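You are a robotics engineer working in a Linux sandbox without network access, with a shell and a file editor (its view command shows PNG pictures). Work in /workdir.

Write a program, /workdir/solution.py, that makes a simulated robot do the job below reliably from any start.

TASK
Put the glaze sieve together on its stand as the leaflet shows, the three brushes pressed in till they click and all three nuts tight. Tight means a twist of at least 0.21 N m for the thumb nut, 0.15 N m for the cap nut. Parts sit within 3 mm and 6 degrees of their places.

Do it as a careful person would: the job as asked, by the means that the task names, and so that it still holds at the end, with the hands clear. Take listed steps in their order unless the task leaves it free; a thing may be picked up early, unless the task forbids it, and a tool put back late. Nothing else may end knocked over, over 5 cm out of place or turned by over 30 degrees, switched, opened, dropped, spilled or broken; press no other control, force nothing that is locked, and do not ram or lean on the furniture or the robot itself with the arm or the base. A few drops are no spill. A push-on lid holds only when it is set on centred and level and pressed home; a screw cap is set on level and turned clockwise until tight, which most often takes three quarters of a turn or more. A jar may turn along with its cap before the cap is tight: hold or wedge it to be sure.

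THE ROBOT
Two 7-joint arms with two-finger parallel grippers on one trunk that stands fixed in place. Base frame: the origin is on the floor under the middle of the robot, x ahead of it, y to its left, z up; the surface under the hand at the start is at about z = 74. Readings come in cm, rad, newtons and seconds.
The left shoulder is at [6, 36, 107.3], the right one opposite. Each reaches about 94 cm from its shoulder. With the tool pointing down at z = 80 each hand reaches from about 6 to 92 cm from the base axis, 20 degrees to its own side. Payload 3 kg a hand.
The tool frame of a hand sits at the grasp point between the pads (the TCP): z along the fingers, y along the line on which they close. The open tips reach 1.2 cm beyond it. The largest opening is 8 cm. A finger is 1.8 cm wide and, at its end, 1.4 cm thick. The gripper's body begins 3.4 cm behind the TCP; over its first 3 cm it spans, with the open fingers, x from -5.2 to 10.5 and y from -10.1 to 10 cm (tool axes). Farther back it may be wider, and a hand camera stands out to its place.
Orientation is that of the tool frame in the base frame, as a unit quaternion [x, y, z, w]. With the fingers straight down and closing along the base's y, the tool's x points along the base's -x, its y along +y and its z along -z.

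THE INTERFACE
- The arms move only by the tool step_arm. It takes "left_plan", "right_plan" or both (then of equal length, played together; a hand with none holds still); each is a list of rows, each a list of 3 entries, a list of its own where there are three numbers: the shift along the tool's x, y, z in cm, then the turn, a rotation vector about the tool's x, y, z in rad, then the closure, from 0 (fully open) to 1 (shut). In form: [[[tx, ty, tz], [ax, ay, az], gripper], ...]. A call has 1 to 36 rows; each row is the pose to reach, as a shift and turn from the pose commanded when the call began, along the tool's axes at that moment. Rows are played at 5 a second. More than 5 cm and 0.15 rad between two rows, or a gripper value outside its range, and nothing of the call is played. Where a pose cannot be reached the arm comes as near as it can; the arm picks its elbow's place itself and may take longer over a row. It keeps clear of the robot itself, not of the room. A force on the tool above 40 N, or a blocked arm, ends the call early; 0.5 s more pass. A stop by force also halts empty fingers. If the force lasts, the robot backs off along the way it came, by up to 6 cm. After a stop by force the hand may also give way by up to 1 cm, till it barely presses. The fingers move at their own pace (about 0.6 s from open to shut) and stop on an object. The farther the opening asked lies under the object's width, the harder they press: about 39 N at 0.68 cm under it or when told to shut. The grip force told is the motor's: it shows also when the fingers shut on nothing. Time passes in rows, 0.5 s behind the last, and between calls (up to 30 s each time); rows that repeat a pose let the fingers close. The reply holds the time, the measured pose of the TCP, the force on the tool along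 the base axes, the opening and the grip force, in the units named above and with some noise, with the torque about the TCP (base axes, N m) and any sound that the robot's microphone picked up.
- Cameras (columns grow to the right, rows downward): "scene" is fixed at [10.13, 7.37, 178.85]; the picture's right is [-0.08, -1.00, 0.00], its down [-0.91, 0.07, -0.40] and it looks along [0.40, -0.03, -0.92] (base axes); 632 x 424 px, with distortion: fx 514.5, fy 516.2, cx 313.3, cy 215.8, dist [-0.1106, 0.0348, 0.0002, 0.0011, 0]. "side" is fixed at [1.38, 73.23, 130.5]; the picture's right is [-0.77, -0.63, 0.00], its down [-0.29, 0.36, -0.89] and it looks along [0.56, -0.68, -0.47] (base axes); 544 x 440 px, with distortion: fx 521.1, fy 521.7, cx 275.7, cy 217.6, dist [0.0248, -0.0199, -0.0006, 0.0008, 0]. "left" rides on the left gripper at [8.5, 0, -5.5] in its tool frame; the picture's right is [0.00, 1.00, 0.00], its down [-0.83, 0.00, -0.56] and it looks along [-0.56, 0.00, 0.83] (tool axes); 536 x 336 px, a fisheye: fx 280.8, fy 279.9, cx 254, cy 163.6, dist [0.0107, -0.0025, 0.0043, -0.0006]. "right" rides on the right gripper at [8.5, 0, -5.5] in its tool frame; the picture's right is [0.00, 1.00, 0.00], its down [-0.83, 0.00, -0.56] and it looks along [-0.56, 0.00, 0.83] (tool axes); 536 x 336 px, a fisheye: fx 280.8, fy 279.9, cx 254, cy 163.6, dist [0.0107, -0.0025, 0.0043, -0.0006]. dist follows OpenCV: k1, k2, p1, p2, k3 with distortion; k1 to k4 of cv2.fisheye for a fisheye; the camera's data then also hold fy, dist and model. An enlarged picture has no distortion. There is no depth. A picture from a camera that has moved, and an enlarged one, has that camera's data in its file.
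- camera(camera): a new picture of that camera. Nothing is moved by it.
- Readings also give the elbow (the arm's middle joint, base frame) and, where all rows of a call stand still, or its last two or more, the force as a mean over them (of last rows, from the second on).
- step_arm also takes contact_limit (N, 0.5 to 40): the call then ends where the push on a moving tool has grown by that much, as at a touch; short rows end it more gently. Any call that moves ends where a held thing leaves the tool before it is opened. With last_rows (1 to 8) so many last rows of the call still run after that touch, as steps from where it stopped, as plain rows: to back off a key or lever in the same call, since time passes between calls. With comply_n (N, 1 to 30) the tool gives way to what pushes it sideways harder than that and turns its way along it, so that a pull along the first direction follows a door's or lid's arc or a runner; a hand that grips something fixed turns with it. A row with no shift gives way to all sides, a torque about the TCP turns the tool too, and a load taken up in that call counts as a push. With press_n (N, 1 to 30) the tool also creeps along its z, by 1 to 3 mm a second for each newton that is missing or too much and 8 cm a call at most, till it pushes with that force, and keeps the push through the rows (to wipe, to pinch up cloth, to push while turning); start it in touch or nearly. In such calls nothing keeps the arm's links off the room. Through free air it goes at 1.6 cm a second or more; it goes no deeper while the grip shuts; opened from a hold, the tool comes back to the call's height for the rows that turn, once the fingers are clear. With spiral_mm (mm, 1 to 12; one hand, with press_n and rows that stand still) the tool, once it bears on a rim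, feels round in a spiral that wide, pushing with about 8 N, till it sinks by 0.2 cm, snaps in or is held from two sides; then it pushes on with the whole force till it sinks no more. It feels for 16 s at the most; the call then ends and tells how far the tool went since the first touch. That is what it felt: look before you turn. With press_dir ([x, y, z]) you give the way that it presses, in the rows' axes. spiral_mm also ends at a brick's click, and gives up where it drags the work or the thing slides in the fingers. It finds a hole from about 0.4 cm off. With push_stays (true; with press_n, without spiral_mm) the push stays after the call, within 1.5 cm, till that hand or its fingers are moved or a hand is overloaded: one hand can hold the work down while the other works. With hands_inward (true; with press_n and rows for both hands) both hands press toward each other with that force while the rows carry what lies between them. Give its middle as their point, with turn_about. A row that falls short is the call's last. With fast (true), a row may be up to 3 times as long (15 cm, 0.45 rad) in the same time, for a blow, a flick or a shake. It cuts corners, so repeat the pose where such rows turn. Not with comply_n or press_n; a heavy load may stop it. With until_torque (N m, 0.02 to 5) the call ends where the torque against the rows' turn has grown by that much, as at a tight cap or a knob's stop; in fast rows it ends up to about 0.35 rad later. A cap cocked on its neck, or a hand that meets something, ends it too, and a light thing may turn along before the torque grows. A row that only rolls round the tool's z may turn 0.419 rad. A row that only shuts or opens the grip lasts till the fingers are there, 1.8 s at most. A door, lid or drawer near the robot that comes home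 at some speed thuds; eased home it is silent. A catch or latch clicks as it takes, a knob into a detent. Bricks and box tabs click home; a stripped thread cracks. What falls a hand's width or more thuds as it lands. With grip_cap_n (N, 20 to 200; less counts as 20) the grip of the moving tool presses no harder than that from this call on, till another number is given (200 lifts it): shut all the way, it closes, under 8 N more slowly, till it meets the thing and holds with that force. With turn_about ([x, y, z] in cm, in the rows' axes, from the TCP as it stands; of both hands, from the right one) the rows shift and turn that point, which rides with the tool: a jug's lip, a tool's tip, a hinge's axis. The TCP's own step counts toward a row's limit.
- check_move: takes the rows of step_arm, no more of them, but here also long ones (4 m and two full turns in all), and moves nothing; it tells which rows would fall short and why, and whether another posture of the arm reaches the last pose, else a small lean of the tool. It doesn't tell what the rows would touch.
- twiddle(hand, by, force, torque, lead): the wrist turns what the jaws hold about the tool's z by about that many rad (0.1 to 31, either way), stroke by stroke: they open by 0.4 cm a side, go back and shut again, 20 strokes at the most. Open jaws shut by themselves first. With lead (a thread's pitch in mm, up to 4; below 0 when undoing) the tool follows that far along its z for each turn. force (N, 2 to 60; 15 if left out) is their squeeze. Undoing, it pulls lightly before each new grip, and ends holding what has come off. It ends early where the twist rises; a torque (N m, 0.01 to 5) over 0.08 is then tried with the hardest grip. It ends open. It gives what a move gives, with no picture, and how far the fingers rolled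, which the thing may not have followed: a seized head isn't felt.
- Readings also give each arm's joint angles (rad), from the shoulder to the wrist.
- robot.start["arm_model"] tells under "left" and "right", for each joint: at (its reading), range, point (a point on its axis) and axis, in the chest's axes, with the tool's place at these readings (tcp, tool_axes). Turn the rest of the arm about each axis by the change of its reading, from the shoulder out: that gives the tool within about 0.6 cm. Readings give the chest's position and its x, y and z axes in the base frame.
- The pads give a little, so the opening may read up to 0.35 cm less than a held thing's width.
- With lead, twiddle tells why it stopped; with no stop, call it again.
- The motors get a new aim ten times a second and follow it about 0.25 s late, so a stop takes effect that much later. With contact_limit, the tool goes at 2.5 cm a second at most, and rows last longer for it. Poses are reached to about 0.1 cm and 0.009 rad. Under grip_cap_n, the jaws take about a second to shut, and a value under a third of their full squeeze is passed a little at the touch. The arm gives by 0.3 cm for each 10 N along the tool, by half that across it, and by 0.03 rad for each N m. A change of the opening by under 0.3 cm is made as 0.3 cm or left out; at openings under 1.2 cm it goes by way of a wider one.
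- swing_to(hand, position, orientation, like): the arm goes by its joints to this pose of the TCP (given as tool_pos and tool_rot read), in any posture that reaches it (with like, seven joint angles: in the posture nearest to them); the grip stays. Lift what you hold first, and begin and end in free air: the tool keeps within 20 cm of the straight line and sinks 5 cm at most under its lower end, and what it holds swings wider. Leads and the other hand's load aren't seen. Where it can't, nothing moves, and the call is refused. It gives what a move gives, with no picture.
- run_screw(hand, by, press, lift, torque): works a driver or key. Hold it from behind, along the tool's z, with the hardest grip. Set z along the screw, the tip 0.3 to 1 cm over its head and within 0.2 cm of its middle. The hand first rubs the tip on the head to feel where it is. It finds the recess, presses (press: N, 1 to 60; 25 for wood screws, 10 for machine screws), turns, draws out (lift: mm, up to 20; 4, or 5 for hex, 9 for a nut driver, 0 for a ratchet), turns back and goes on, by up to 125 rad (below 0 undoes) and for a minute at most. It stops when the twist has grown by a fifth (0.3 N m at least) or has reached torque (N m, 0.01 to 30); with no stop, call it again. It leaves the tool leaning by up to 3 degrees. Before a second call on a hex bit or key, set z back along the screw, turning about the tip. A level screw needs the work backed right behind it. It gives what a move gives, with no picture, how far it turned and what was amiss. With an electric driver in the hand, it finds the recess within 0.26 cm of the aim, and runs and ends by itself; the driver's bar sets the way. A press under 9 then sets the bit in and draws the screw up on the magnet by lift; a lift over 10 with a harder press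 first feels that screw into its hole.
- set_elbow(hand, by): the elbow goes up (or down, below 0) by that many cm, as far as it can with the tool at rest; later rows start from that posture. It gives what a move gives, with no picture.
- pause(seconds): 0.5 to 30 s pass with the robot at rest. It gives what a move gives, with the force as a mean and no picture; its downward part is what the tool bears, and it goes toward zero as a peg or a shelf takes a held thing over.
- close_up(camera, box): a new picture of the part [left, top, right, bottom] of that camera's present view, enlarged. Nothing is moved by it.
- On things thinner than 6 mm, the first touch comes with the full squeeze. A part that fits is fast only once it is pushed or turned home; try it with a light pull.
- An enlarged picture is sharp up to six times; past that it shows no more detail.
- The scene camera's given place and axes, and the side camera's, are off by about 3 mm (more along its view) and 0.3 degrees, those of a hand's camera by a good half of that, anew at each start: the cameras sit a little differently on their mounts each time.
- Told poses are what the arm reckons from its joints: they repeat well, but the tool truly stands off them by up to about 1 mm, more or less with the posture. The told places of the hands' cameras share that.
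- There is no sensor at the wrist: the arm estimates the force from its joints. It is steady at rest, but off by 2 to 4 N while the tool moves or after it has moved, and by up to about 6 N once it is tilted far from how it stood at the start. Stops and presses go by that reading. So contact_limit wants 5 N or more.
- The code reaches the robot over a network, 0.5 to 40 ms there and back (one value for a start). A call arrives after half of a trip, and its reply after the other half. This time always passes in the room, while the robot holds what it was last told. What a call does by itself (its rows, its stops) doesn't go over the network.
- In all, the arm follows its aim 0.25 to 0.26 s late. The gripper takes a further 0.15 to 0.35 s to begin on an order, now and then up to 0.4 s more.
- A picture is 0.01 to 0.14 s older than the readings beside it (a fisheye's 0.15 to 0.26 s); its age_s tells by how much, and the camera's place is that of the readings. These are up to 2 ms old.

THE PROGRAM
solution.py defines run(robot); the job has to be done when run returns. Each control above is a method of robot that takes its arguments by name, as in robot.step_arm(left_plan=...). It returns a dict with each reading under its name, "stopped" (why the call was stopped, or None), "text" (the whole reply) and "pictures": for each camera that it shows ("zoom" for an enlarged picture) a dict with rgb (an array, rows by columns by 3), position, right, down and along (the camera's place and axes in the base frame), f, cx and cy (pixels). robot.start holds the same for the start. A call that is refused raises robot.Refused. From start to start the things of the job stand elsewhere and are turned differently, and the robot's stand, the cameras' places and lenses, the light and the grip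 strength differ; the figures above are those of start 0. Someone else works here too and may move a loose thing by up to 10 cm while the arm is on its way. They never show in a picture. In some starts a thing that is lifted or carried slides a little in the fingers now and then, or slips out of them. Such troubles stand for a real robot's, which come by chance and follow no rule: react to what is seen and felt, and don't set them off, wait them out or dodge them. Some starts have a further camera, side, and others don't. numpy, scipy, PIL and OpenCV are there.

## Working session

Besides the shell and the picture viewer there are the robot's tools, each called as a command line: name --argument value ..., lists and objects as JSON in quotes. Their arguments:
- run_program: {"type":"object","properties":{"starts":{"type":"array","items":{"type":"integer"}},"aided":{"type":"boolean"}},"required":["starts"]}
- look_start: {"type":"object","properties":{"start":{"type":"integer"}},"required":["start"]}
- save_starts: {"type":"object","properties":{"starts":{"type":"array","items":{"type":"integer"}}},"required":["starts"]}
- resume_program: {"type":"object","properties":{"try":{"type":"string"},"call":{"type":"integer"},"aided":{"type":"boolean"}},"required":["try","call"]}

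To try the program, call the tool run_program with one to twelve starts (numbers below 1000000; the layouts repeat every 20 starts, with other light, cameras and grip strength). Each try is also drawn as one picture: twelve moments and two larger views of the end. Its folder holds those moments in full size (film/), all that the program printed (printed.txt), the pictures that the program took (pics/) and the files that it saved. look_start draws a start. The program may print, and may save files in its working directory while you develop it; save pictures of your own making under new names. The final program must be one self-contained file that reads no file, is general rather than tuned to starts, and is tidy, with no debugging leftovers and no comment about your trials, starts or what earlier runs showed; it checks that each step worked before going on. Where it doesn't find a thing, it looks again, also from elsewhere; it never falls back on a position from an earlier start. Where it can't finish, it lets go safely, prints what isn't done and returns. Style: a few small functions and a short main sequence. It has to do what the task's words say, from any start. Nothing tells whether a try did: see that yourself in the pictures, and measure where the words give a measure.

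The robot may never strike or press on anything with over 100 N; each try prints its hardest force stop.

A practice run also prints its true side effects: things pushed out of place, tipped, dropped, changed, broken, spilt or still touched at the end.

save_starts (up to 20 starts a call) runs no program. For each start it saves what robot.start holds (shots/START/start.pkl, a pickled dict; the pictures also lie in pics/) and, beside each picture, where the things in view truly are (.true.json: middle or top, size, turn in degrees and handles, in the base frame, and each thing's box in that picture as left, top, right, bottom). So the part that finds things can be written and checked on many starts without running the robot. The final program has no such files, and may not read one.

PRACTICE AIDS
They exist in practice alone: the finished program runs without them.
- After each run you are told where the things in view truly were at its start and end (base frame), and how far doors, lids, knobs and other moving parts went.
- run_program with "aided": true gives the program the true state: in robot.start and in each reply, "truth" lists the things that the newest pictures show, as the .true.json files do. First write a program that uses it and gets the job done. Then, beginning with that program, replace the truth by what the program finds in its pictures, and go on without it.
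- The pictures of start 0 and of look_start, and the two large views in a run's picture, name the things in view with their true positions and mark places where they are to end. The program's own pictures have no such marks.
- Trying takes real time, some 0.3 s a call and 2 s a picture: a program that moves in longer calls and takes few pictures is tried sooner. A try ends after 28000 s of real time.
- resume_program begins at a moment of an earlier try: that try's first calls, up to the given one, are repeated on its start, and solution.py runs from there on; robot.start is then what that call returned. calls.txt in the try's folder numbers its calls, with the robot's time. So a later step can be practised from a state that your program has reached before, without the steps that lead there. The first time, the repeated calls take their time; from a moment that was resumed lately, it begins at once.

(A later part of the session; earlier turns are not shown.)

View /workdir/runs/060_start1110/film.png

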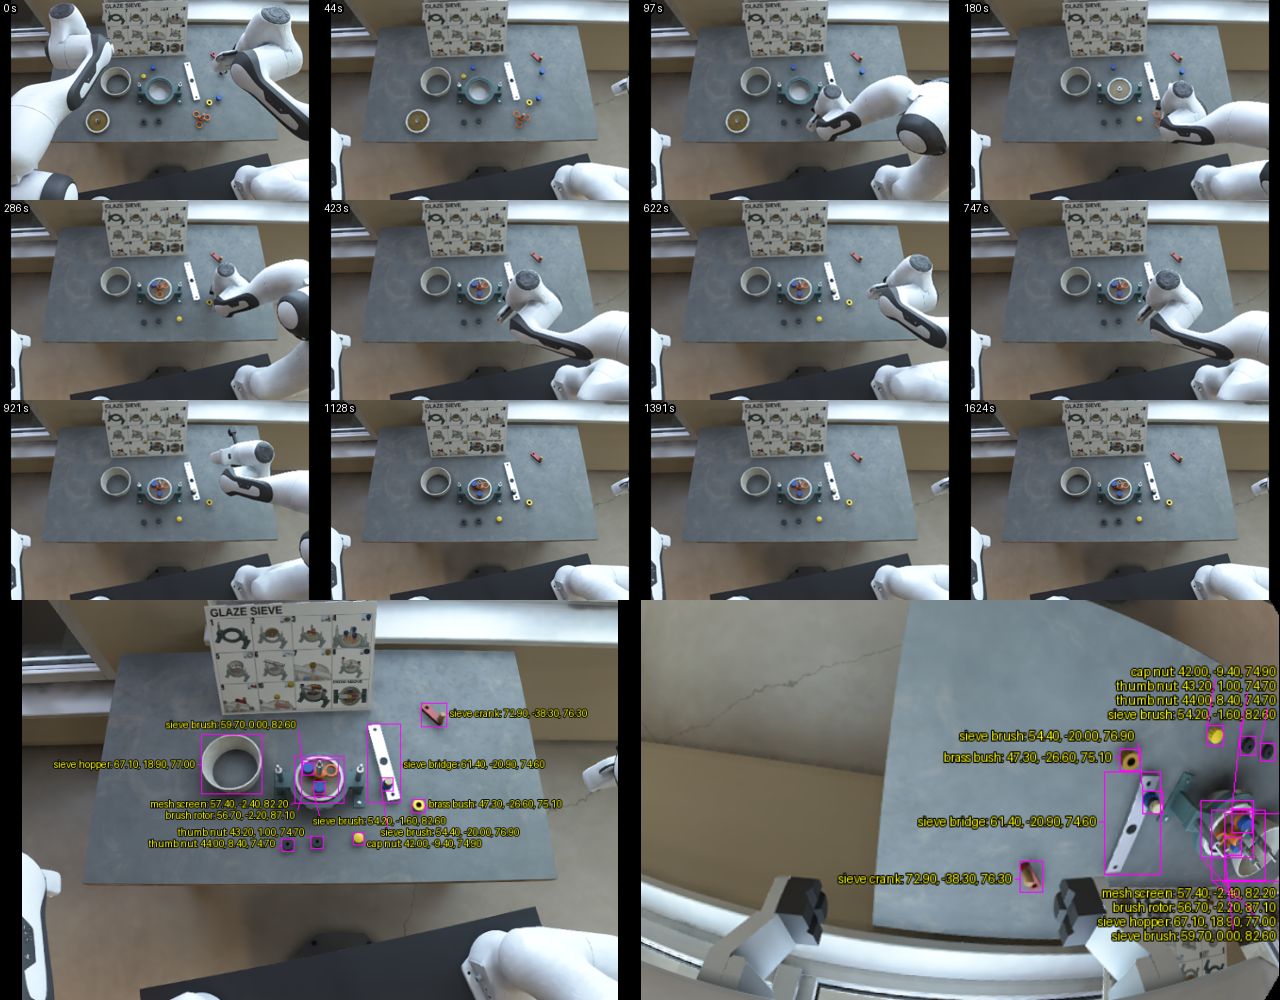

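```bash
cd /workdir && wc -l src/*.py && cat src/c_arm.py
```

```text
  377 src/a_geo.py
  234 src/b_vision.py
  221 src/c_arm.py
  785 src/d_job.py
 1617 total


# ---------------------------------------------------------------- the arms

class Skyline:
    """The height of the things over each spot: a hand that stays above it can come and go straight up."""
    CELL, SIZE = 0.2, 1200
    MARGINS = {1.6: 0, 0.8: 1, 0.4: 3}

    def __init__(self, things):
        top = np.full((self.SIZE, self.SIZE), TABLE, np.float32)
        for shape, frame in things:
            points = moved(frame, shape.surface())
            np.maximum.at(top, self.index(points), points[:, 2])
        self.tops = {margin: cv2.dilate(top, cv2.getStructuringElement(
            cv2.MORPH_ELLIPSE, (2 * round(margin / self.CELL) + 1,) * 2)) for margin in self.MARGINS}

    def index(self, points):
        return tuple(np.clip(np.rint(points[:, :2] / self.CELL + self.SIZE / 2), 0, self.SIZE - 1).astype(int).T)

    def room(self, points, margin=1.6):
        """How far the points could sink, with a margin to all sides."""
        return (points[:, 2] - self.tops[margin][self.index(points)]).min()

    def tightness(self, points):
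        return next((cost for margin, cost in self.MARGINS.items() if self.room(points, margin) > 0.08), np.inf)


class Arm:
    def __init__(self, robot, side, readings, sounds):
        self.robot, self.side, self.readings, self.sounds = robot, side, readings, sounds
        self.sign = 1 if side == "left" else -1
        self.shoulder = np.array([6, 36 * self.sign, 107.3])
        self.home = pose((35, 55 * self.sign, 110), 0, 180)
        self.lens, self.lens_frame = robot.camera(camera=side)["pictures"][side], self.frame
        self.correction, self.tint = pose(), colour_cast(self.lens)
        self.closure = float(np.clip(1 - self.width / 8, 0, 1))
        self.load = self.held = self.taken_at = self.least_width = None
        self.sag = 0  # how much lower the load may hang than is known

    @property
    def frame(self):
        frame = pose(self.readings[self.side + "_tool_pos"])
        frame[:3, :3] = Rotation.from_quat(self.readings[self.side + "_tool_rot"]).as_matrix()
        return frame

    @property
    def width(self):
        return self.readings[self.side + "_width"]

    @property
    def body(self):
        return gripper(round(self.width, 1)), self.frame

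    def call(self, control, **arguments):
        try:
            reply = getattr(self.robot, control)(**arguments)
        except self.robot.Refused as refusal:
            raise Trouble(f"the {self.side} arm refused a move ({refusal})") from refusal
        self.readings.update(reply)
        self.sounds += [line for line in reply["text"].splitlines() if line.startswith("heard")]
        return reply

    def twist(self, place, yaw):
        """How far the wrist is turned from the middle of its range."""
        return wrap(yaw - bearing(place - self.shoulder) + 45 * self.sign)

    def upright(self, place, twist=0):
        """The pose with the fingers straight down and the wrist turned so far from the middle of its range."""
        return pose(place, twist - self.twist(place, 0), 180)

    def coordinates(self, frame):
        """A hand pose as x, y, z, yaw, roll and lean, with the yaw inside the wrist's range."""
        place = frame[:3, 3]
        yaw, roll, tilt = Rotation.from_matrix(frame[:3, :3]).as_euler("ZXY", degrees=True)
        return np.r_[place, self.twist(place, yaw) - self.twist(place, 0), roll, wrap(tilt - 180)]

    def strain(self, frame):
        """How awkward a hand pose is for this arm."""
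        twist = abs(self.twist(frame[:3, 3], yaw_of(frame)))
        wrist, forearm, _ = self.wrist_joint(frame)
        stretch = norm(wrist - self.shoulder)
        if twist > 152 or stretch > 70:
            return np.inf
        straightness = np.interp(forearm @ frame[:3, 2], (0.9, 1), (0, 3 * (stretch > 50)))
        crossing = max(0, -self.sign * bearing(wrist - self.shoulder) - 45)
        ahead, aside, _ = moved(pose(yaw=-bearing(forearm)), frame[:3, 2] - forearm)
        bent_back = max(0, ahead + 0.15 - 2 * abs(aside))
        return ((twist / 130) ** 2 + max(0, stretch - 53, 34 - stretch) ** 2 / 65 + straightness + (crossing / 8) ** 2
                + 8 * bent_back)

    def wrist_joint(self, frame):
        """For a hand pose: where the wrist is, and the directions of the forearm and of the wrist's axle."""
        way = moved(frame, (0, 0, -20.7)) - self.shoulder
        forearm = pose(yaw=bearing(way), tilt=108 - norm(way[:2]))[:3, 0]
        axle = unit(np.cross(forearm, frame[:3, 2]))
        return self.shoulder + way + 8.8 * np.cross(axle, frame[:3, 2]), forearm, axle

    def wrist(self, frame):
        """Points on the wrist and the forearm for a hand pose; they stand out toward the other arm."""
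        middle, forearm, axle = self.wrist_joint(frame)
        return middle - WRIST.surface(1.5) @ [forearm, np.cross(axle, forearm), axle * self.sign]

    def line(self, start, goal, step=4.0, turn=7.0):
        a, b = self.coordinates(start), self.coordinates(goal)
        count = int(max(norm((b - a)[:3]) / step, abs(b - a)[3:].sum() / turn)) + 1
        way = np.linspace(a, b, count + 1)[1:]
        frames = np.array([pose(place) for place in way[:, :3]])
        frames[:, :3, :3] = Rotation.from_euler("ZXY", way[:, 3:] + (0, 0, 180), degrees=True).as_matrix()
        return list(frames)

    def plan(self, frames):
        rows, last = [], np.zeros(3)
        for step in inv(self.frame) @ np.array(frames):
            turn = Rotation.from_matrix(step[:3, :3]).as_rotvec()
            last = turn + unit(turn) * 2 * np.pi * round((last - turn) @ unit(turn) / (2 * np.pi))
            rows.append([step[:3, 3].tolist(), last.tolist(), self.closure])
        return {self.side + "_plan": rows}

    def reaches(self, *goals):
        frames = [f for a, b in zip((self.frame, *goals), goals) for f in self.line(a, b, 20, 30)]
        with suppress(self.robot.Refused):
            return "fall short" not in self.robot.check_move(**self.plan(frames))["text"]

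    def follow(self, frames, **options):
        """Goes through the poses. Tells whether the hand got to the last one without being stopped."""
        for start in range(0, len(frames), 36):
            stretch = frames[start:start + 36]
            reply = self.call("step_arm", **self.plan(stretch), **options)
            if self.load and ("left the tool" in reply["text"] or self.width < self.least_width):
                name, self.load = self.load.name, None
                raise Trouble(f"the {name} slipped out of the fingers")
            if reply["stopped"] or "out of reach" in reply["text"] and gap(self.frame, stretch[-1]) > 1.5:
                return False
        return True

    def move(self, *goals, step=4.0, **options):
        frames = [f for a, b in zip((self.frame, *goals), goals) for f in self.line(a, b, step)]
        if not self.follow(frames, **options) or gap(self.frame, goals[-1]) > 1.5:
            raise Trouble(f"the {self.side} hand was held up on its way")

    def creep(self, goal):
        self.move(goal, step=0.5, contact_limit=12)

    def settle(self, goal):
        self.creep(goal)
        for _ in range(5):
            miss = (goal - self.frame)[:3, 3]
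            if norm(miss * (1, 1, 0.4)) > 0.05:
                self.follow([pose(0.6 * miss) @ self.frame])

    def lower(self, depth, force):
        """Pushes down, with this force at the most, and lets the push off."""
        goal = raised(self.frame, -depth)
        if self.follow(self.line(self.frame, goal, 0.15), contact_limit=force):
            self.follow([raised(self.frame, self.frame[2, 3] - goal[2, 3])])

    def feel_in(self):
        """Pushes down while it feels round for the way in."""
        self.follow([self.frame] * 10, press_n=9, spiral_mm=3, press_dir=(-self.frame[2, :3]).tolist())

    def travel(self, goal, sky):
        """Goes over the skyline to the goal, or to a pose straight above it. A wide load gets room to droop."""
        points, clearance = self.body[0].surface(), 3
        if self.load:
            points = np.r_[points, moved(self.held, self.load.shape.surface())]
            clearance = np.interp(self.load.shape.radius, (2, 8), (1.7, 3.4)) + self.sag
        way = [self.frame, *self.line(self.frame, goal, 1.5 if self.load else 2.5)]
        heights = [f[2, 3] + clearance - sky.room(np.r_[moved(f, points), self.wrist(f)]) for f in way]
        heights[0], heights[-1] = max(heights[0], way[0][2, 3]), max(heights[-1], goal[2, 3])
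        heights = [max(heights[max(i - 1, 0):i + 2]) for i in range(len(way))]
        heights = np.minimum(np.maximum.accumulate(heights), np.maximum.accumulate(heights[::-1])[::-1])
        way = [raised(f, height - f[2, 3]) for f, height in zip(way, heights)]
        for stretch, step in ((way[:1], 1.5), (way[1:], 3)):
            self.move(*stretch, step=step)
            self.raise_elbow()

    def raise_elbow(self):
        """Undoes the elbow's drift to the side, which brings the forearm down and the shoulder to its stop."""
        aside = heading(bearing(self.wrist_joint(self.frame)[0] - self.shoulder) + 90)
        if abs((self.readings[self.side + "_elbow"] - self.shoulder) @ aside) > 7:
            self.call("set_elbow", hand=self.side, by=30)

    def swing(self, place):
        """Gets the arm out of a posture from which it can't go straight."""
        self.follow(self.line(self.frame, raised(self.frame, place[2] - self.frame[2, 3]), 2))
        self.call("swing_to", hand=self.side, position=list(map(float, place)), orientation=[0, 1, 0, 0],
                  like=self.robot.start[self.side + "_joint angles"])

    def open(self, width):
        self.load, self.closure = None, 1 - width / 8
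        self.follow([self.frame] * 3)

    def grasp(self, kind, part, width):
        self.closure = 1
        self.follow([self.frame] * 4)
        if abs(self.width - width) > 0.3 + 0.05 * width:
            raise Trouble(f"the fingers missed the {kind.name}")
        self.load, self.held, self.taken_at = kind, inv(self.frame) @ part, self.frame
        self.least_width, self.sag = min(self.width / 2, 0.3), 0

    def view(self, point=None, radius=0):
        """A picture from the hand's camera: all of it, or enlarged round a point."""
        self.call("pause", seconds=0.5)
        if point is None:
            data = self.robot.camera(camera=self.side)["pictures"][self.side]
        else:
            part = Picture(self.lens, self.frame @ inv(self.lens_frame)).box(point, radius)
            data = self.robot.close_up(camera=self.side, box=part)["pictures"]["zoom"]
        return Picture(data, self.frame @ self.correction @ inv(self.frame), self.tint)

    def calibrate(self):
        """Learns how the camera sits on its mount from where it sees the finger pads."""
        for width in (4.5, 6, 3):
            self.open(width)
            picture = self.view(self.frame[:3, 3], width / 2 + 2.5)
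            seen, share = fit(picture, pads(self.width), self.frame, (0.2,) * 3 + (0.15,) * 3, pivot=pose(picture.eye))
            if share > 0.55:
                self.correction = inv(seen) @ self.frame
                return
        raise Trouble(f"the {self.side} camera does not show the fingers")
```

```bash
cd /workdir && cat src/d_job.py
```

```text
# ---------------------------------------------------------------- the bench

PARTS = ["screen", "rotor", *["brush"] * 3, "hopper", "bridge", "bush", *["thumb nut"] * 2, "crank", "cap nut"]


@dataclass(eq=False)
class Part:
    kind: Kind
    frame: np.ndarray

    @property
    def middle(self):
        return moved(self.frame, self.kind.shape.middle)

    @property
    def top(self):
        return moved(self.frame, self.kind.shape.surface())[:, 2].max()


class Bench:
    """The two arms and what is known of the things before them."""

    def __init__(self, robot):
        self.robot, self.sounds, readings = robot, [], dict(robot.start)
        self.arms = [Arm(robot, side, readings, self.sounds) for side in ("left", "right")]
        self.correction = pose()
        self.stand = self.leaflet = self.scene = None
        self.loose, self.mounted, self.spots, self.tried = [], [], [], []

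    def things(self, *but):
        fixed = [(shape, frame) for shape, frame in ((STAND, self.stand), (LEAFLET, self.leaflet)) if frame is not None]
        return fixed + [(part.kind.shape, part.frame) for part in self.mounted + self.loose if part not in but]

    def sky(self, *but, more=()):
        margin = [] if self.leaflet is None else [(LEAFLET, self.leaflet @ pose((-0.6, 0, 0.3)))]
        return Skyline([*self.things(*but), *margin, *more])

    def part(self, name):
        return next(part for part in self.mounted if part.kind.name == name)

    def heard(self, *words):
        return any(word in sound for word in words for sound in self.sounds)

    def other(self, arm):
        return self.arms[1 - self.arms.index(arm)]

    def handiest(self, goal_of):
        """The arm for which its goal is the easiest; one that is near it already comes first."""
        return min(self.arms, key=lambda arm: arm.strain(goal_of(arm)) + 2 * (gap(arm.frame, goal_of(arm)) > 15))

    def park(self, *arms):
        for arm in arms or self.arms:
            try:
                if gap(arm.frame, arm.home) > 3:
                    arm.travel(arm.home, self.sky())
            except Trouble:
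                arm.swing(arm.home[:3, 3])

    def bring(self, arm, goal):
        """Takes a hand to a pose, coming down on it with care."""
        self.park(self.other(arm))
        arm.travel(goal, self.sky())
        above = raised(goal, arm.frame[2, 3] - goal[2, 3])
        if gap(above, goal) > 0.5:
            arm.move(above)
        arm.creep(goal)

    def overview(self, point=None, radius=0):
        """A picture from the scene camera: all of it, or enlarged round a point."""
        if point is None:
            data = self.scene = self.robot.camera(camera="scene")["pictures"]["scene"]
        else:
            part = Picture(self.scene, self.correction).box(point, radius)
            data = self.robot.close_up(camera="scene", box=part)["pictures"]["zoom"]
        return Picture(data, self.correction, colour_cast(self.scene))

    def viewpoints(self, centre):
        """Cameras to search with, one after the other: the scene camera, then the hands' from all round."""
        self.park()
        yield self.overview, centre, 55, []
        for x, y in ((12, 8), (12, -8), (-14, -8), (-14, 8), (-12, 34), (10, 32), (10, -32), (-12, -34)):
            arm, spot = self.arms[y < 0], centre + (x, y, 0)
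            hand = pose((-6, 0, 24), 0, 150, 180) if x > 0 else pose((-4, 0, 24), 0, 180)
            with suppress(Trouble):
                self.park(self.other(arm))
                arm.open(8)
                arm.travel(pose(spot, bearing(spot - arm.shoulder)) @ hand, self.sky())
            yield arm.view, spot, 22, [arm.body]

    def find_fixture(self, name, shape, centre, reach):
        turns = [pose(yaw=yaw) for yaw in np.arange(-32, 32, 50 / shape.radius)]
        for view, _, _, hand in self.viewpoints(on_table((58, 0))):
            best = 0, None
            for match, frame in scan(view(), shape, turns, centre, reach)[:3]:
                with suppress(Trouble):
                    close = view(moved(frame, shape.middle), shape.radius + 1)
                    frame, share = fit(close, shape, frame, (0.4, 0.4, 0, 0, 0, 1.5), hand)
                    best = max(best, (match + share, frame), key=first)
            if best[0] > 0.7:
                return best[1]
        raise Trouble(f"the {name} is nowhere to be seen")

    def measure_stand(self):
        """Takes the stand's place from a hand's camera, and with it the error of the scene camera."""
        arm = self.arms[int(self.stand[1, 3] < 0)]
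        for yaw in (0, 40, -40):
            self.bring(arm, self.stand @ pose(yaw=yaw) @ pose((5, 0, 24), 0, 180))
            frame, share = fit(arm.view(moved(self.stand, (0, 0, 8)), 15), STAND, self.stand, (0.6, 0.6, 0, 0, 0, 1), [arm.body])
            if share > 0.5:
                self.correction = pose(frame[:3, 3] - self.stand[:3, 3])
                self.stand, self.leaflet = frame, self.correction @ self.leaflet
                return
        raise Trouble("the stand can't be made out from near by")

    def sightings(self, view, whole, kind, count, centre, reach, things):
        """Looks closely at the likeliest places of a kind of part."""
        tried = []
        for _, frame in islice(candidates(whole, kind.shape, kind.turns(), centre, reach, things), 40):
            spot = moved(frame, kind.shape.middle)
            if len(tried) < count + 3 and all(norm(spot - other) > 2.5 for other in tried):
                tried.append(spot)
                with suppress(Trouble):
                    sure, frame = recognise(view(spot, kind.shape.radius + 5), kind, frame, 3, things, bool(self.spots))
                    if sure > SURE:
                        yield sure, Part(kind, frame)

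    def survey(self, thorough=False):
        """Finds the parts that are not on the stand yet; when thorough, it compares what all the viewpoints show."""
        wanted = Counter(PARTS) - Counter(part.kind.name for part in self.mounted)
        missing, seen = wanted, []
        for view, centre, reach, hand in self.viewpoints(self.stand[:3, 3]):
            whole, things = view(), self.things(*self.loose) + hand
            for name in wanted if thorough else missing:
                seen += self.sightings(view, whole, KINDS[name], wanted[name], centre, reach, things)
            missing, self.loose = wanted.copy(), []
            for _, part in sorted(seen, key=first, reverse=True):
                if missing[part.kind.name] and distance_to(self.things(), part.middle) > 0.85:
                    self.loose.append(part)
                    missing -= Counter([part.kind.name])
            if not missing and not thorough:
                return

    def free_spot(self, kind, arms):
        """An open place for a part, between those where the parts lay and near to these arms."""
        others = np.vstack([moved(frame, shape.surface())[:, :2] for shape, frame in self.things()])

        def merit(spot):
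            room = norm(others - spot[:2], axis=1).min() - min(kind.shape.high[:2])
            stretch = max(norm((spot - arm.shoulder)[:2]) for arm in arms)
            return np.interp(room, (-10, 2, 11), (-60, 2, 11)) - max(stretch - 66, 0) / 2
        return max(self.spots, key=merit)


def get_ready(bench):
    bench.park()
    bench.stand = bench.find_fixture("stand", STAND, on_table((58, 0)), 28)
    bench.leaflet = bench.find_fixture("leaflet", LEAFLET, bench.stand[:3, 3] + (22, 0, 0), 18)
    for arm in bench.arms:
        arm.calibrate()
    bench.measure_stand()
    bench.survey()
    bench.spots = [on_table((a.middle + b.middle) / 2) for a, b in combinations(bench.loose, 2)]


# ---------------------------------------------------------------- picking up and setting down

@dataclass(eq=False)
class Plan:
    cost: float
    part: Part
    arm: Arm
    grip: Grip
    pick: np.ndarray
    place: np.ndarray = None


def hand_options(bench, sky, frames, grip):
    """For a part in each of these poses: the arms that can hold it so, with the cost and the hand's pose."""
    body = gripper(grip.opening)
    for ideal in (frame @ grip.hand for frame in frames):
        if abs(ideal[2, 1]) > 0.15 or ideal[2, 2] > -0.5:
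            continue
        hand = above_table(ideal, grip)
        if gap(hand, ideal) > 1.1 or sky.room(moved(hand, body.surface(3)), 0.4) < 0:
            continue
        if (tightness := sky.tightness(moved(hand, body.surface(0.7)))) == np.inf or behind_knob(bench, hand):
            continue
        for arm in bench.arms:
            if (strain := arm.strain(hand)) < np.inf and sky.room(wrist := arm.wrist(hand), 0.8) > 0.1:
                yield tightness + strain + np.interp(sky.room(wrist), (0, 1, 4), (5, 1, 0)), arm, hand


def behind_knob(bench, hand):
    """Whether the knob of the mounted crank stands between a hand's camera and its fingers."""
    return any(distance_to([(CRANK, part.frame)], moved(hand, np.linspace(0, HAND_CAMERA, 20))).min() < 1
               for part in bench.mounted if part.kind.shape is CRANK)


def above_table(hand, grip):
    lowest = moved(hand, gripper(grip.opening).surface(0.7))[:, 2].min()
    return raised(hand, max(0, TABLE + 0.18 - lowest))


def ways_to_take(bench, sky, part, fitting=False):
    """The ways to take hold of a part, the easiest first. One that has failed counts as harder."""
    def on_part(hand):
        pad = moved(inv(part.frame) @ hand, (0, 0, 0.6))
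        return (pad > part.kind.shape.low).all() and (pad < part.kind.shape.high).all()

    def repeats(hand):
        return sum(gap(hand, old) < 2 and norm((hand - old)[:3, :3]) < 0.8 for old in bench.tried)

    return sorted((Plan(cost + grip.cost + gap(arm.frame, hand) / 100 + repeats(hand), part, arm, grip, hand)
                   for grip in part.kind.grips if grip.fitting or not fitting
                   for cost, arm, hand in hand_options(bench, sky, part.kind.alike(part.frame), grip)
                   if on_part(hand)), key=by_cost)


def effort_to_take(bench, sky, part):
    return min(map(by_cost, ways_to_take(bench, sky, part)), default=np.inf)


def ways_to_carry(bench, sky, part, targets, fitting=False):
    """The ways to take a part to one of the target poses, the easiest first."""
    places = lru_cache(None)(lambda grip: sorted(hand_options(bench, sky, targets, grip), key=first))
    plans = (replace(plan, cost=plan.cost + cost, place=hand) for plan in ways_to_take(bench, sky, part, fitting)
             for cost, _, hand in [option for option in places(plan.grip) if option[1] is plan.arm][:2])
    return sorted(islice(plans, 150), key=by_cost)


def in_reach(bench, plans):
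    for plan in plans[:40]:
        bench.park(bench.other(plan.arm))
        if plan.arm.reaches(raised(plan.pick, 15), plan.pick, raised(plan.pick, 15), raised(plan.place, 10), plan.place):
            return plan


def plan_to_seat(bench, part, seat):
    return in_reach(bench, ways_to_carry(bench, bench.sky(part), part, part.kind.alike(seat), True))


def plan_to_open_spot(bench, part, seat=None):
    """A plan to stand a part in the open: as nearly upright as can be, and turned so that it can be taken on."""
    kind, sky = part.kind, bench.sky(part)
    rests = [[kind.lying(0)]]
    if tilt_of(part.frame) > 135:
        rests.append([kind.lying(0, 90, spin) for spin in (0, 180)])
    if tilt_of(part.frame) > 45:
        rests.append(kind.alike(pose(-on_table(part.middle)) @ part.frame))
    takers = (bench.arms, *{(plan.arm,) for plan in ways_to_take(bench, sky, part)})
    for (better, rest), arms in product(zip([[], *rests], rests), takers):
        spot = bench.free_spot(kind, arms)
        turns = [pose(spot, yaw) for yaw in range(0, 360, 20)]
        if better or seat is not None and kind.period:
            onward = [turn @ frame for frame in better for turn in turns] or kind.alike(seat)
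            turns = [turn for turn in turns if ways_to_carry(bench, sky, Part(kind, turn @ rest[0]), onward, not better)]
        if plan := in_reach(bench, ways_to_carry(bench, sky, part, [turn @ frame for frame in rest for turn in turns])):
            return plan


def plan_to_make_room(bench, part):
    """A plan to move a neighbour that, alone or with a second one, keeps the hands from a part."""
    effort = effort_to_take(bench, bench.sky(part), part)
    near = sorted((other for other in bench.loose if other is not part),
                  key=lambda other: norm(other.middle - part.middle) - other.kind.shape.radius)[:4]
    for group in (*permutations(near, 1), *permutations(near, 2)):
        if effort_to_take(bench, bench.sky(part, *group), part) < effort - 1:
            if plan := plan_to_open_spot(bench, group[0]):
                return plan


def look_at(bench, arm, part):
    """Finds a loose part again with the hand's camera. Gives how far it is from where it was thought."""
    kind, others, best = part.kind, [*bench.things(part), arm.body], (0, part.frame, 0)
    for reach in (2, 11):
        if best[0] < SURE + 0.03:
            sure, frame = recognise(arm.view(part.middle, kind.shape.radius + reach), kind, part.frame, reach, others)
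            frame = nearest_spin(kind, frame, part.frame)
            shift = norm(moved(frame - part.frame, kind.shape.surface()), axis=1).max()
            best = max(best, (sure + 0.05 * (shift < 0.4), frame, shift), key=first)
    sure, part.frame, shift = best
    if sure < SURE - 0.04:
        raise Trouble(f"the {kind.name} is not where it was")
    return shift


def nearest_spin(kind, frame, like):
    """The pose, among those that are the same for this kind of part, which is turned most like another."""
    turn = (inv(frame) @ like)[:2, :2]
    spin = bearing((turn[0, 0] + turn[1, 1], turn[1, 0] - turn[0, 1]))
    return frame @ pose(yaw=spin - wrap(spin, kind.period) if kind.period else spin)


def viewing_height(bench, plan):
    """How far above its grip the hand is clear of the part, and its camera sees the part over the other things."""
    part, eye = plan.part, moved(plan.pick, HAND_CAMERA)
    least = max(part.top + 1.5 - moved(plan.pick, gripper(plan.grip.opening).surface())[:, 2].min(), TABLE + 9 - eye[2])
    for height in least + np.arange(0, 15, 2):
        if distance_to(bench.things(part), np.linspace(on_table(part.middle), eye + (0, 0, height), 60)).min() > 0:
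            return height
    return least


def pick_up(bench, plan):
    """Takes hold of the part, unless it turns out to lie elsewhere."""
    arm, part, hold, hover = plan.arm, plan.part, inv(plan.part.frame) @ plan.pick, viewing_height(bench, plan)
    bench.tried.append(plan.pick)
    arm.open(plan.grip.opening)
    bench.bring(arm, raised(plan.pick, hover))
    if look_at(bench, arm, part) > 0.6:
        return False
    pick = above_table(part.frame @ hold, plan.grip)
    arm.creep(raised(pick, hover - 1))
    arm.settle(pick)
    arm.grasp(part.kind, part.frame, plan.grip.width)
    bench.loose.remove(part)
< truncated lines 319-439 >
... may have slid down in the fingers. Where it is hidden, it counts as unmoved."""
    kind, part, others = arm.load, arm.frame @ arm.held, [*bench.things(), arm.body]
    upright = pose(arm.frame[:3, 3], yaw_of(arm.frame))
    seen, share = fit(picture, kind.shape, part, (0.12, 0.06, 0.25, 1, 3, 1.5), others, upright)
    if share > 0.45:
        return seen
    if picture.unhidden(moved(part, kind.shape.surface(kind.shape.radius / 3)), bench.things()).mean() < 0.5:
        return part
    slid = [raised(part, -drop) @ pose(yaw=spin) for drop in np.arange(0.7, kind.slide, 0.7) for spin in range(-40, 41, 20)]
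    seen, share = best_fit(picture, kind.shape, slid, (0.15, 0.15, 0.35, 2, 2, 10), others)
    if share < 0.6:
        raise Trouble(f"the {kind.name} has shifted in the fingers")
    return seen


def aim(bench, arm, seat):
    """Sees the held part and its seat in one picture. Gives the hand's pose with the part home."""
    kind = arm.load
    entry, middle = raised(seat.target(kind), kind.rise)[:3, 3], moved(arm.frame @ arm.held, kind.shape.middle)
    picture = arm.view((entry + middle) / 2, kind.shape.radius + (6 if kind.shape is BRUSH else 2.5))
    part = find_load(bench, arm, picture)
    arm.held = inv(arm.frame) @ part
    find_seat(bench, arm, picture, seat, (kind.shape, part))
    return nearest_spin(kind, seat.target(kind), part) @ inv(arm.held)


def set_in(bench, plan, seat):
    arm, kind, goal = plan.arm, plan.arm.load, plan.place

    def short():
        return arm.frame[2, 3] - goal[2, 3] - kind.slack

    bench.bring(arm, raised(goal, kind.rise + kind.slide))
    for again in (False, True, True):
        goal = aim(bench, arm, seat)
        arm.creep(raised(goal, kind.rise + 0.7))
        goal = aim(bench, arm, seat)
        arm.settle(raised(goal, kind.rise + 0.35))
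        arm.lower(kind.rise + 0.6, 10)
        if short() > 0 and (again or short() < kind.rise / 5):
            arm.feel_in()
        if short() < 0:
            return
        arm.move(raised(goal, kind.rise + kind.slide), step=0.5)
    raise Trouble(f"the {kind.name} does not go in")


def is_seated(bench, arm, part, seat):
    """Looks, from more than one side if need be, whether a part that was let go sits in its place."""
    kind, place = part.kind, arm.frame[:3, 3]
    for turn in (None, -60, 60):
        if turn:
            bench.bring(arm, arm.upright(place + (0, 0, 6), turn))
        picture = arm.view(part.middle, kind.shape.radius + (5 if kind.shape is BRUSH else 1.5))
        if kind.shape is BRUSH:
            find_seat(bench, arm, picture, seat, (kind.shape, part.frame))
        target = nearest_spin(kind, seat.target(kind), part.frame)
        seen, share = best_fit(picture, kind.shape, (target, raised(target, (part.frame - target)[2, 3])),
                               (0.15, 0.15, 0.2, 2, 2, 2), [*bench.things(), arm.body])
        miss = (seen - target)[:3, 3]
        if share > 0.4 and norm(miss[:2]) < 0.4 and -0.4 < miss[2] < kind.slack and tilt_of(seen) < 9:
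            part.frame = target
            return True
    return False


def leave_seated(bench, plan, seat):
    """Lets go of a part that was set in. One that does not stay home is taken again and eased down."""
    arm, kind, hand = plan.arm, plan.arm.load, plan.arm.frame
    for _ in range(3):
        part = let_go(arm, plan.grip.opening)
        if is_seated(bench, arm, part, seat):
            return part
        bench.bring(arm, raised(hand, 0.4))
        arm.grasp(kind, raised(part.frame, 0.4), plan.grip.width)
        arm.feel_in()
    raise Trouble(f"the {kind.name} does not sit in its place")


def mount(bench, name, on=STAND, at=(0, 0), yaw=0, finish=None):
    """Sets a part onto the stand or onto a part that is there; `finish` is done before the hand lets go."""
    base = next((part for part in bench.mounted if on in part.kind.shape), None)
    seat = Seat(on, base.frame if base else bench.stand, pose((*at, 0), yaw))
    bring_forward(bench)
    plan = fetch(bench, name, seat.target(KINDS[name]))
    bench.sounds.clear()
    set_in(bench, plan, seat)
    if finish:
        finish(bench, plan.arm, seat)
    bench.mounted.append(leave_seated(bench, plan, seat))
    bench.tried.clear()
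    if on in ROTOR:
        base.frame = seat.base


def put_away(bench, arm):
    """Puts the held part back where it was taken, if need be from a fresh posture; failing that, in the open."""
    arm.sag = arm.load.slide
    in_the_open = arm.upright(bench.free_spot(arm.load, [arm]))
    for afresh, place in ((False, arm.taken_at), (True, arm.taken_at), (True, in_the_open)):
        with suppress(Trouble):
            if afresh:
                arm.swing([48, 20 * arm.sign, 110])
            stand_down(bench, arm, place)
        if not arm.load:
            return
    raise Trouble(f"the {arm.load.name} can't be put down")


def free_hands(bench):
    """Lets go of everything and takes both hands away."""
    for arm in bench.arms:
        if arm.load:
            put_away(bench, arm)
        if arm.closure == 1:
            arm.open(min(arm.width + 1.5, 8))
        if (rise := TABLE + 15 - arm.frame[2, 3]) > 0:
            arm.follow(arm.line(arm.frame, raised(arm.frame, rise), 1))
    bench.park()


# ---------------------------------------------------------------- the steps

def mount_rotor(bench):
    mount(bench, "rotor", on=SCREEN, yaw=yaw_of(bench.stand) + 60 - yaw_of(bench.part("screen").frame))


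def press_brush(bench):
    """Presses the brush that was just set into its ring with the shut fingers, till it clicks.

    The upright hand backs the shaft meanwhile: else the rotor tips and the screen takes the push.
    """
    brush = bench.mounted[-1]
    outward = bearing(brush.middle - bench.part("rotor").frame[:3, 3])
    above = pose(brush.frame[:3, 3] + (0, 0, 5.25), outward, 190)
    arm = bench.handiest(lambda _: above)
    arm.open(0)
    bench.bring(arm, above)
    for inward, force in ((0.25, 22), (0.4, 28), (0.1, 32), (0.55, 32), (0.25, 34)):
        if not bench.heard("snap", "click"):
            arm.settle(pose(above[:3, 3] - inward * heading(outward), outward, 180))
            arm.lower(2.5, force)
            arm.move(raised(arm.frame, 0.6), above, step=0.5)
    if not bench.heard("snap", "click"):
        raise Trouble("the brush does not click")


def press_bush(bench):
    """Presses the bush home with the finger tips, one on each side of the shaft, and feels how high it stands."""
    place = bench.part("bush").frame[:3, 3] + (0, 0, 3.45)
    arm = bench.handiest(lambda arm: arm.upright(place))
    arm.open(2.1)
    bench.bring(arm, raised(arm.upright(place), 3))
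    for force in (26, 32):
        arm.settle(raised(arm.upright(place), 1.2))
        arm.lower(2.8, force)
        if arm.frame[2, 3] < place[2] + 0.2:
            arm.move(raised(arm.frame, 4), step=0.8)
            return
    raise Trouble("the bush does not go home")


def read_rotor(bench):
    """Measures how the rotor is turned: the square on its shaft leaves four ways, and the rings tell which."""
    rotor = bench.part("rotor")
    square = moved(rotor.frame, SQUARE.middle)
    arm = bench.handiest(lambda arm: arm.upright(square))
    arm.open(5)
    bench.bring(arm, arm.upright(square) @ pose((-3, 0, -5.2)))
    others = [*bench.things(rotor), arm.body]
    frame, share = best_fit(arm.view(square, 2.2), SQUARE, [rotor.frame @ pose(yaw=yaw) for yaw in range(0, 90, 10)],
                            (0.22, 0.22, 0, 0, 0, 4), others)
    if share < 0.66:
        raise Trouble("the square of the shaft can't be made out")
    picture = arm.view(rotor.middle, 7)
    rotor.frame = max((frame @ pose(yaw=yaw) for yaw in range(0, 360, 90)),
                      key=lambda way: fit(picture, ROTOR, way, (0, 0, 0, 1.5, 1.5, 1), others, pose(square))[1])


def blocking_poses(bench, helper, direction):
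    """The way of a level hand whose open fingers go round the knob of a crank that points in this direction."""
    return [helper.home, pose((55, 36 * helper.sign, 108), -90 * helper.sign, 135),
            *(pose(bench.stand[:3, 3] + out * heading(direction) + (0, 0, up), direction + 180, 80)
              for out, up in ((19, 32), (19, 19.2), (11, 19.2), (5.8, 19.2)))]


def turn_to_helper(bench, arm, seat):
    """Turns the crank that was just set on to where one hand can hold it while the other reaches the shaft."""
    now, axis = yaw_of(arm.frame @ arm.held), pose(seat.base[:3, 3])

    def turned(angle):
        return axis @ pose((0, 0, 0.15), angle) @ inv(axis) @ arm.frame

    def effort(option):
        helper, turn = option
        turner = bench.other(helper)
        return (max(map(helper.strain, blocking_poses(bench, helper, now + turn))) + abs(turn) / 150
                + turner.strain(turner.upright(arm.frame[:3, 3])))

    options = [(helper, (yaw_of(bench.stand) + helper.sign * side - now) % 360 - back)
               for helper, side, back in product(bench.arms, (58, 122), (0, 360))]
    for helper, turn in sorted(options, key=effort):
        if (abs(arm.twist(arm.frame[:3, 3], yaw_of(arm.frame)) + turn) < 158
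                and arm.reaches(turned(turn), raised(turned(turn), 5))
                and helper.reaches(*blocking_poses(bench, helper, now + turn))):
            arm.move(*map(turned, np.linspace(0, turn, int(abs(turn) / 5) + 2)))
            seat.base = axis @ pose(yaw=turn) @ inv(axis) @ seat.base
            return
    raise Trouble("no hand can hold the crank")


def close_on(bench, arm, nut):
    """Puts an upright, open hand round a nut that sits on its thread."""
    def hand():
        return arm.upright(nut.frame[:3, 3] + (0, 0, 1.5))
    if gap(arm.frame, hand()) > 1:
        arm.open(4.2)
        bench.bring(arm, raised(hand(), 2.5))
        find_nut(arm, nut)
        arm.settle(raised(hand(), 2.5))
    arm.settle(hand())


def find_nut(arm, nut):
    picture, guesses = arm.view(nut.middle, 3.5), (nut.frame, raised(nut.frame, -0.4))
    for aside, least in ((0.1, 0.56), (0.2, 0.4)):
        seen, share = best_fit(picture, nut.kind.shape, guesses, (aside, aside, 0.25, 0, 0, 0), [arm.body])
        if share > least:
            nut.frame = seen
            return
    raise Trouble(f"the {nut.kind.name} is not on its thread")


def tighten(bench, arm, nut, pitch, torque, height):
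    for _ in range(8):
        close_on(bench, arm, nut)
        reply = arm.call("twiddle", hand=arm.side, by=15, force=15, torque=torque, lead=pitch)
        find_nut(arm, nut)
        if "torque asked" in (reply["stopped"] or "") and nut.frame[2, 3] < TABLE + height + 0.25:
            return
    raise Trouble(f"the {nut.kind.name} does not get tight")


def tighten_thumb_nut(bench):
    nut = bench.mounted[-1]
    arm = bench.arms[int(moved(inv(bench.stand), nut.middle)[1] < 0)]
    tighten(bench, arm, nut, pitch=1.25, torque=0.32, height=14.2)


def mount_crank(bench):
    read_rotor(bench)
    mount(bench, "crank", on=SQUARE, yaw=-90, finish=turn_to_helper)


def crank_direction(bench):
    """Sees from above where the crank points. It droops a little as long as its nut is loose."""
    crank = bench.part("crank")
    axis, turns = crank.frame[:3, 3], [pose(yaw=yaw) for yaw in range(0, 360, 5)]
    for view, _, _, hand in bench.viewpoints(axis - (0, 0, 8)):
        with suppress(Trouble):
            picture = view(axis, 9)
            found = [frame for _, frame in scan(picture, CRANK, turns, axis, 1)[:3]]
            guesses = [frame @ pose(tilt=droop) for frame in (*found, crank.frame) for droop in (0, 5)]
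            frame, share = best_fit(picture, CRANK, guesses, (0.2, 0.2, 0, 0, 0, 3), bench.things(crank) + hand)
            if share > 0.48:
                crank.frame = pose(axis, yaw_of(frame))
                return yaw_of(frame)
    raise Trouble("the crank can't be made out on the shaft")


def tighten_cap_nut(bench):
    """One hand turns the cap nut while the other keeps the crank from turning along."""
    nut, direction = bench.part("cap nut"), crank_direction(bench)
    helper = bench.arms[int(wrap(direction - yaw_of(bench.stand)) < 0)]
    arm, (*way, at_knob) = bench.other(helper), blocking_poses(bench, helper, direction)
    close_on(bench, arm, nut)
    if not helper.reaches(*way, at_knob):
        helper.swing(helper.home[:3, 3])
    helper.open(3.4)
    helper.move(*way, step=2.5)
    try:
        helper.creep(at_knob)
        helper.open(2.4)
        tighten(bench, arm, nut, pitch=1.0, torque=0.25, height=16.85)
    finally:
        helper.open(3.4)
        helper.move(way.pop(), step=1)
        helper.move(*reversed(way))


def point_crank(bench):
    """Turns the crank clockwise by the cap nut till it points to the right, as in the leaflet's view from above."""
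    nut = bench.part("cap nut")
    arm = bench.handiest(lambda arm: arm.upright(nut.middle))
    for _ in range(5):
        turn = crank_direction(bench) - yaw_of(bench.stand) + 90
        if abs(wrap(turn - 2)) < 3.5:
            return
        close_on(bench, arm, nut)
        arm.call("twiddle", hand=arm.side, by=max(float(np.radians(turn % 360 - 2)), 0.1), force=15)
    raise Trouble("the crank does not point to the right")


STEPS = [
    ("screen", partial(mount, name="screen")),
    ("rotor", mount_rotor),
    *(step for n, ring in enumerate(RINGS, 1) for step in (
        (f"brush {n}", partial(mount, name="brush", on=ROTOR, at=ring)),
        (f"pressing brush {n} in", press_brush))),
    ("hopper", partial(mount, name="hopper", on=SCREEN)),
    ("bridge", partial(mount, name="bridge", yaw=90)),
    ("bush", partial(mount, name="bush", on=BRIDGE)),
    ("pressing the bush in", press_bush),
    *(step for side, y in (("left", POST), ("right", -POST)) for step in (
        (f"{side} thumb nut", partial(mount, name="thumb nut", at=(0, y))),
        (f"tightening the {side} thumb nut", tighten_thumb_nut))),
    ("crank", mount_crank),
    ("cap nut", partial(mount, name="cap nut", on=SQUARE)),
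    ("tightening the cap nut", tighten_cap_nut),
    ("turning the crank to the right", point_crank)]


def attempt(bench, step):
    """Does a step. After a mishap it lets go, looks where the parts are now and tries again."""
    for mishaps in range(7):
        try:
            if mishaps:
                free_hands(bench)
                bench.survey(thorough=mishaps in (3, 5))
            return step(bench)
        except Trouble as trouble:
            print(f"Mishap: {trouble}.")
    raise Trouble("this step keeps going wrong")


def run(robot):
    bench, to_do = Bench(robot), list(STEPS)
    try:
        get_ready(bench)
        while to_do:
            attempt(bench, to_do[0][1])
            to_do.pop(0)
        print("The sieve is together.")
    except (Trouble, robot.Refused) as trouble:
        print(f"Stopped: {trouble}. Not done: {', '.join(map(first, to_do))}.")
    with suppress(Trouble, robot.Refused):
        free_hands(bench)
```

```bash
cd /workdir && sed -n 315,445p src/d_job.py
```

```text
    arm.creep(raised(pick, hover - 1))
    arm.settle(pick)
    arm.grasp(part.kind, part.frame, plan.grip.width)
    bench.loose.remove(part)
    return True


def let_go(arm, opening):
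    """Opens the fingers and lifts the hand off. Gives the part as it was left."""
    part = Part(arm.load, arm.frame @ arm.held)
    arm.open(opening)
    arm.follow(arm.line(arm.frame, raised(arm.frame, max(part.top + 3 - arm.frame[2, 3], 2)), 0.8))
    return part


def stand_down(bench, arm, place):
    """Leaves the held part on the table."""
    def height(hand):
        return min(moved(hand @ arm.held, arm.load.shape.surface())[:, 2].min(),
                   moved(hand, arm.body[0].surface())[:, 2].min() - 0.2) - TABLE
    bench.bring(arm, raised(place, max(1.2 - height(place), 1) + arm.sag))
    arm.lower(height(arm.frame) + 0.1, 7)
    bench.loose.append(let_go(arm, arm.width + 1.4))
    look_at(bench, arm, bench.loose[-1])


def plan_to_slide(bench, part, seat):
    """A plan to draw a flat part over the table, under the finger tips, to where a hand can take it."""
    kind, sky, plans = part.kind, bench.sky(part), []
    sole = kind.shape.surface()[kind.shape.surface()[:, 2] < 0.1] + (0, 0, 0.2)
    for shift in sorted(product(range(-36, 37, 3), range(-6, 7, 2), [0]), key=norm)[1:]:
        way = [part.frame @ pose(at) for at in np.linspace(0, shift, int(norm(shift) / 2) + 2)]
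        if len(plans) > 12 or gap(way[-1], bench.stand) > 42 or any(sky.room(moved(f, sole), 0.8) < 0 for f in way):
            continue
        onward = ways_to_carry(bench, sky, Part(kind, way[-1]), kind.alike(seat), True)
        for grip in grips(2, kind.shape.high[2], (-20, 0, 20), yaws=range(0, 360, 15)) if onward else ():
            options = [{arm: cost for cost, arm, _ in hand_options(bench, sky, [f], grip)} for f in way]
            plans += [Plan(max(costs[arm] for costs in options) + grip.cost + 2 * onward[0].cost + norm(shift) / 6,
                           part, arm, grip, way[0] @ grip.hand, way[-1] @ grip.hand)
                      for arm in bench.arms if all(arm in costs for costs in options)]
    return in_reach(bench, sorted(plans, key=by_cost))


def slide(bench, plan):
    arm, part = plan.arm, plan.part
    arm.open(plan.grip.opening)
    bench.bring(arm, raised(plan.pick, 2))
    if look_at(bench, arm, part) < 1:
        arm.lower(2.2, 6)
        arm.follow(arm.line(arm.frame, raised(plan.place, (arm.frame - plan.place)[2, 3]), 0.7),
                   press_n=7, press_dir=(-arm.frame[2, :3]).tolist())
        part.frame = pose((arm.frame - plan.pick)[:3, 3] * (1, 1, 0)) @ part.frame
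        arm.move(raised(arm.frame, 4), step=1)
        look_at(bench, arm, part)


def restand(bench, plan):
    if pick_up(bench, plan):
        stand_down(bench, plan.arm, plan.place)


def fetch(bench, name, seat):
    """Ends with such a part in a hand, in a grip that serves to set it in."""
    def any_plan(planner, *more):
        parts = sorted((part for part in bench.loose if part.kind.name == name), key=lambda part: gap(part.frame, seat))
        return next(filter(None, (planner(bench, part, *more) for part in parts)), None)

    if all(part.kind.name != name for part in bench.loose):
        raise Trouble(f"the {name} is nowhere to be seen")
    for _ in range(10):
        if plan := any_plan(plan_to_seat, seat):
            if pick_up(bench, plan):
                return plan
        elif plan := any_plan(plan_to_open_spot, seat):
            restand(bench, plan)
        elif name == "bridge" and (plan := any_plan(plan_to_slide, seat)):
            slide(bench, plan)
        elif plan := any_plan(plan_to_make_room):
            restand(bench, plan)
        else:
            break
    raise Trouble(f"no hand can get at the {name}")


def bring_forward(bench):
    """Stands in the open those small parts that no hand could get at once the sieve has grown."""
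    for part in [part for part in bench.loose if part.kind.shape.radius < 5]:
        earlier = PARTS[:PARTS.index(part.kind.name)]
        gone = [other for other in bench.loose if other.kind.name in earlier]
        sky = bench.sky(part, *gone, more=[(OUTLINES[name], bench.stand) for name in OUTLINES if name in earlier])
        for _ in range(4):
            if not gone or part not in bench.loose or effort_to_take(bench, sky, part) < 5.5:
                break
            if not (plan := plan_to_open_spot(bench, part) or plan_to_make_room(bench, part)):
                break
            restand(bench, plan)


# ---------------------------------------------------------------- setting parts in

@dataclass(eq=False)
class Seat:
    """Where a part goes: on which thing, and where on it as seen from above."""
    shape: Shape
    base: np.ndarray
    offset: np.ndarray

    def target(self, kind):
        frame = self.base @ self.offset
        return pose((frame[0, 3], frame[1, 3], TABLE + kind.seat), yaw_of(frame))


def find_seat(bench, arm, picture, seat, part):
    """Sees the thing that takes the part. The rotor can turn and rock; the others stay where they were set."""
    others = [thing for thing in bench.things() if seat.shape not in thing[0]] + [arm.body, part]
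    known = next(frame for shape, frame in bench.things() if seat.shape in shape)
    guess, spread = (seat.base, (0.1, 0.1, 0, 0, 0, 4)) if seat.shape in ROTOR else (known, (0.06, 0.06, 0.06, 0, 0, 0.3))
    with suppress(Trouble):
        base, share = fit(picture, seat.shape, guess, spread, others)
        if share > 0.4:
            seat.base = base


def find_load(bench, arm, picture):
    """Sees the held part, which may have slid down in the fingers. Where it is hidden, it counts as unmoved."""
    kind, part, others = arm.load, arm.frame @ arm.held, [*bench.things(), arm.body]
    upright = pose(arm.frame[:3, 3], yaw_of(arm.frame))
    seen, share = fit(picture, kind.shape, part, (0.12, 0.06, 0.25, 1, 3, 1.5), others, upright)
    if share > 0.45:
        return seen
    if picture.unhidden(moved(part, kind.shape.surface(kind.shape.radius / 3)), bench.things()).mean() < 0.5:
```

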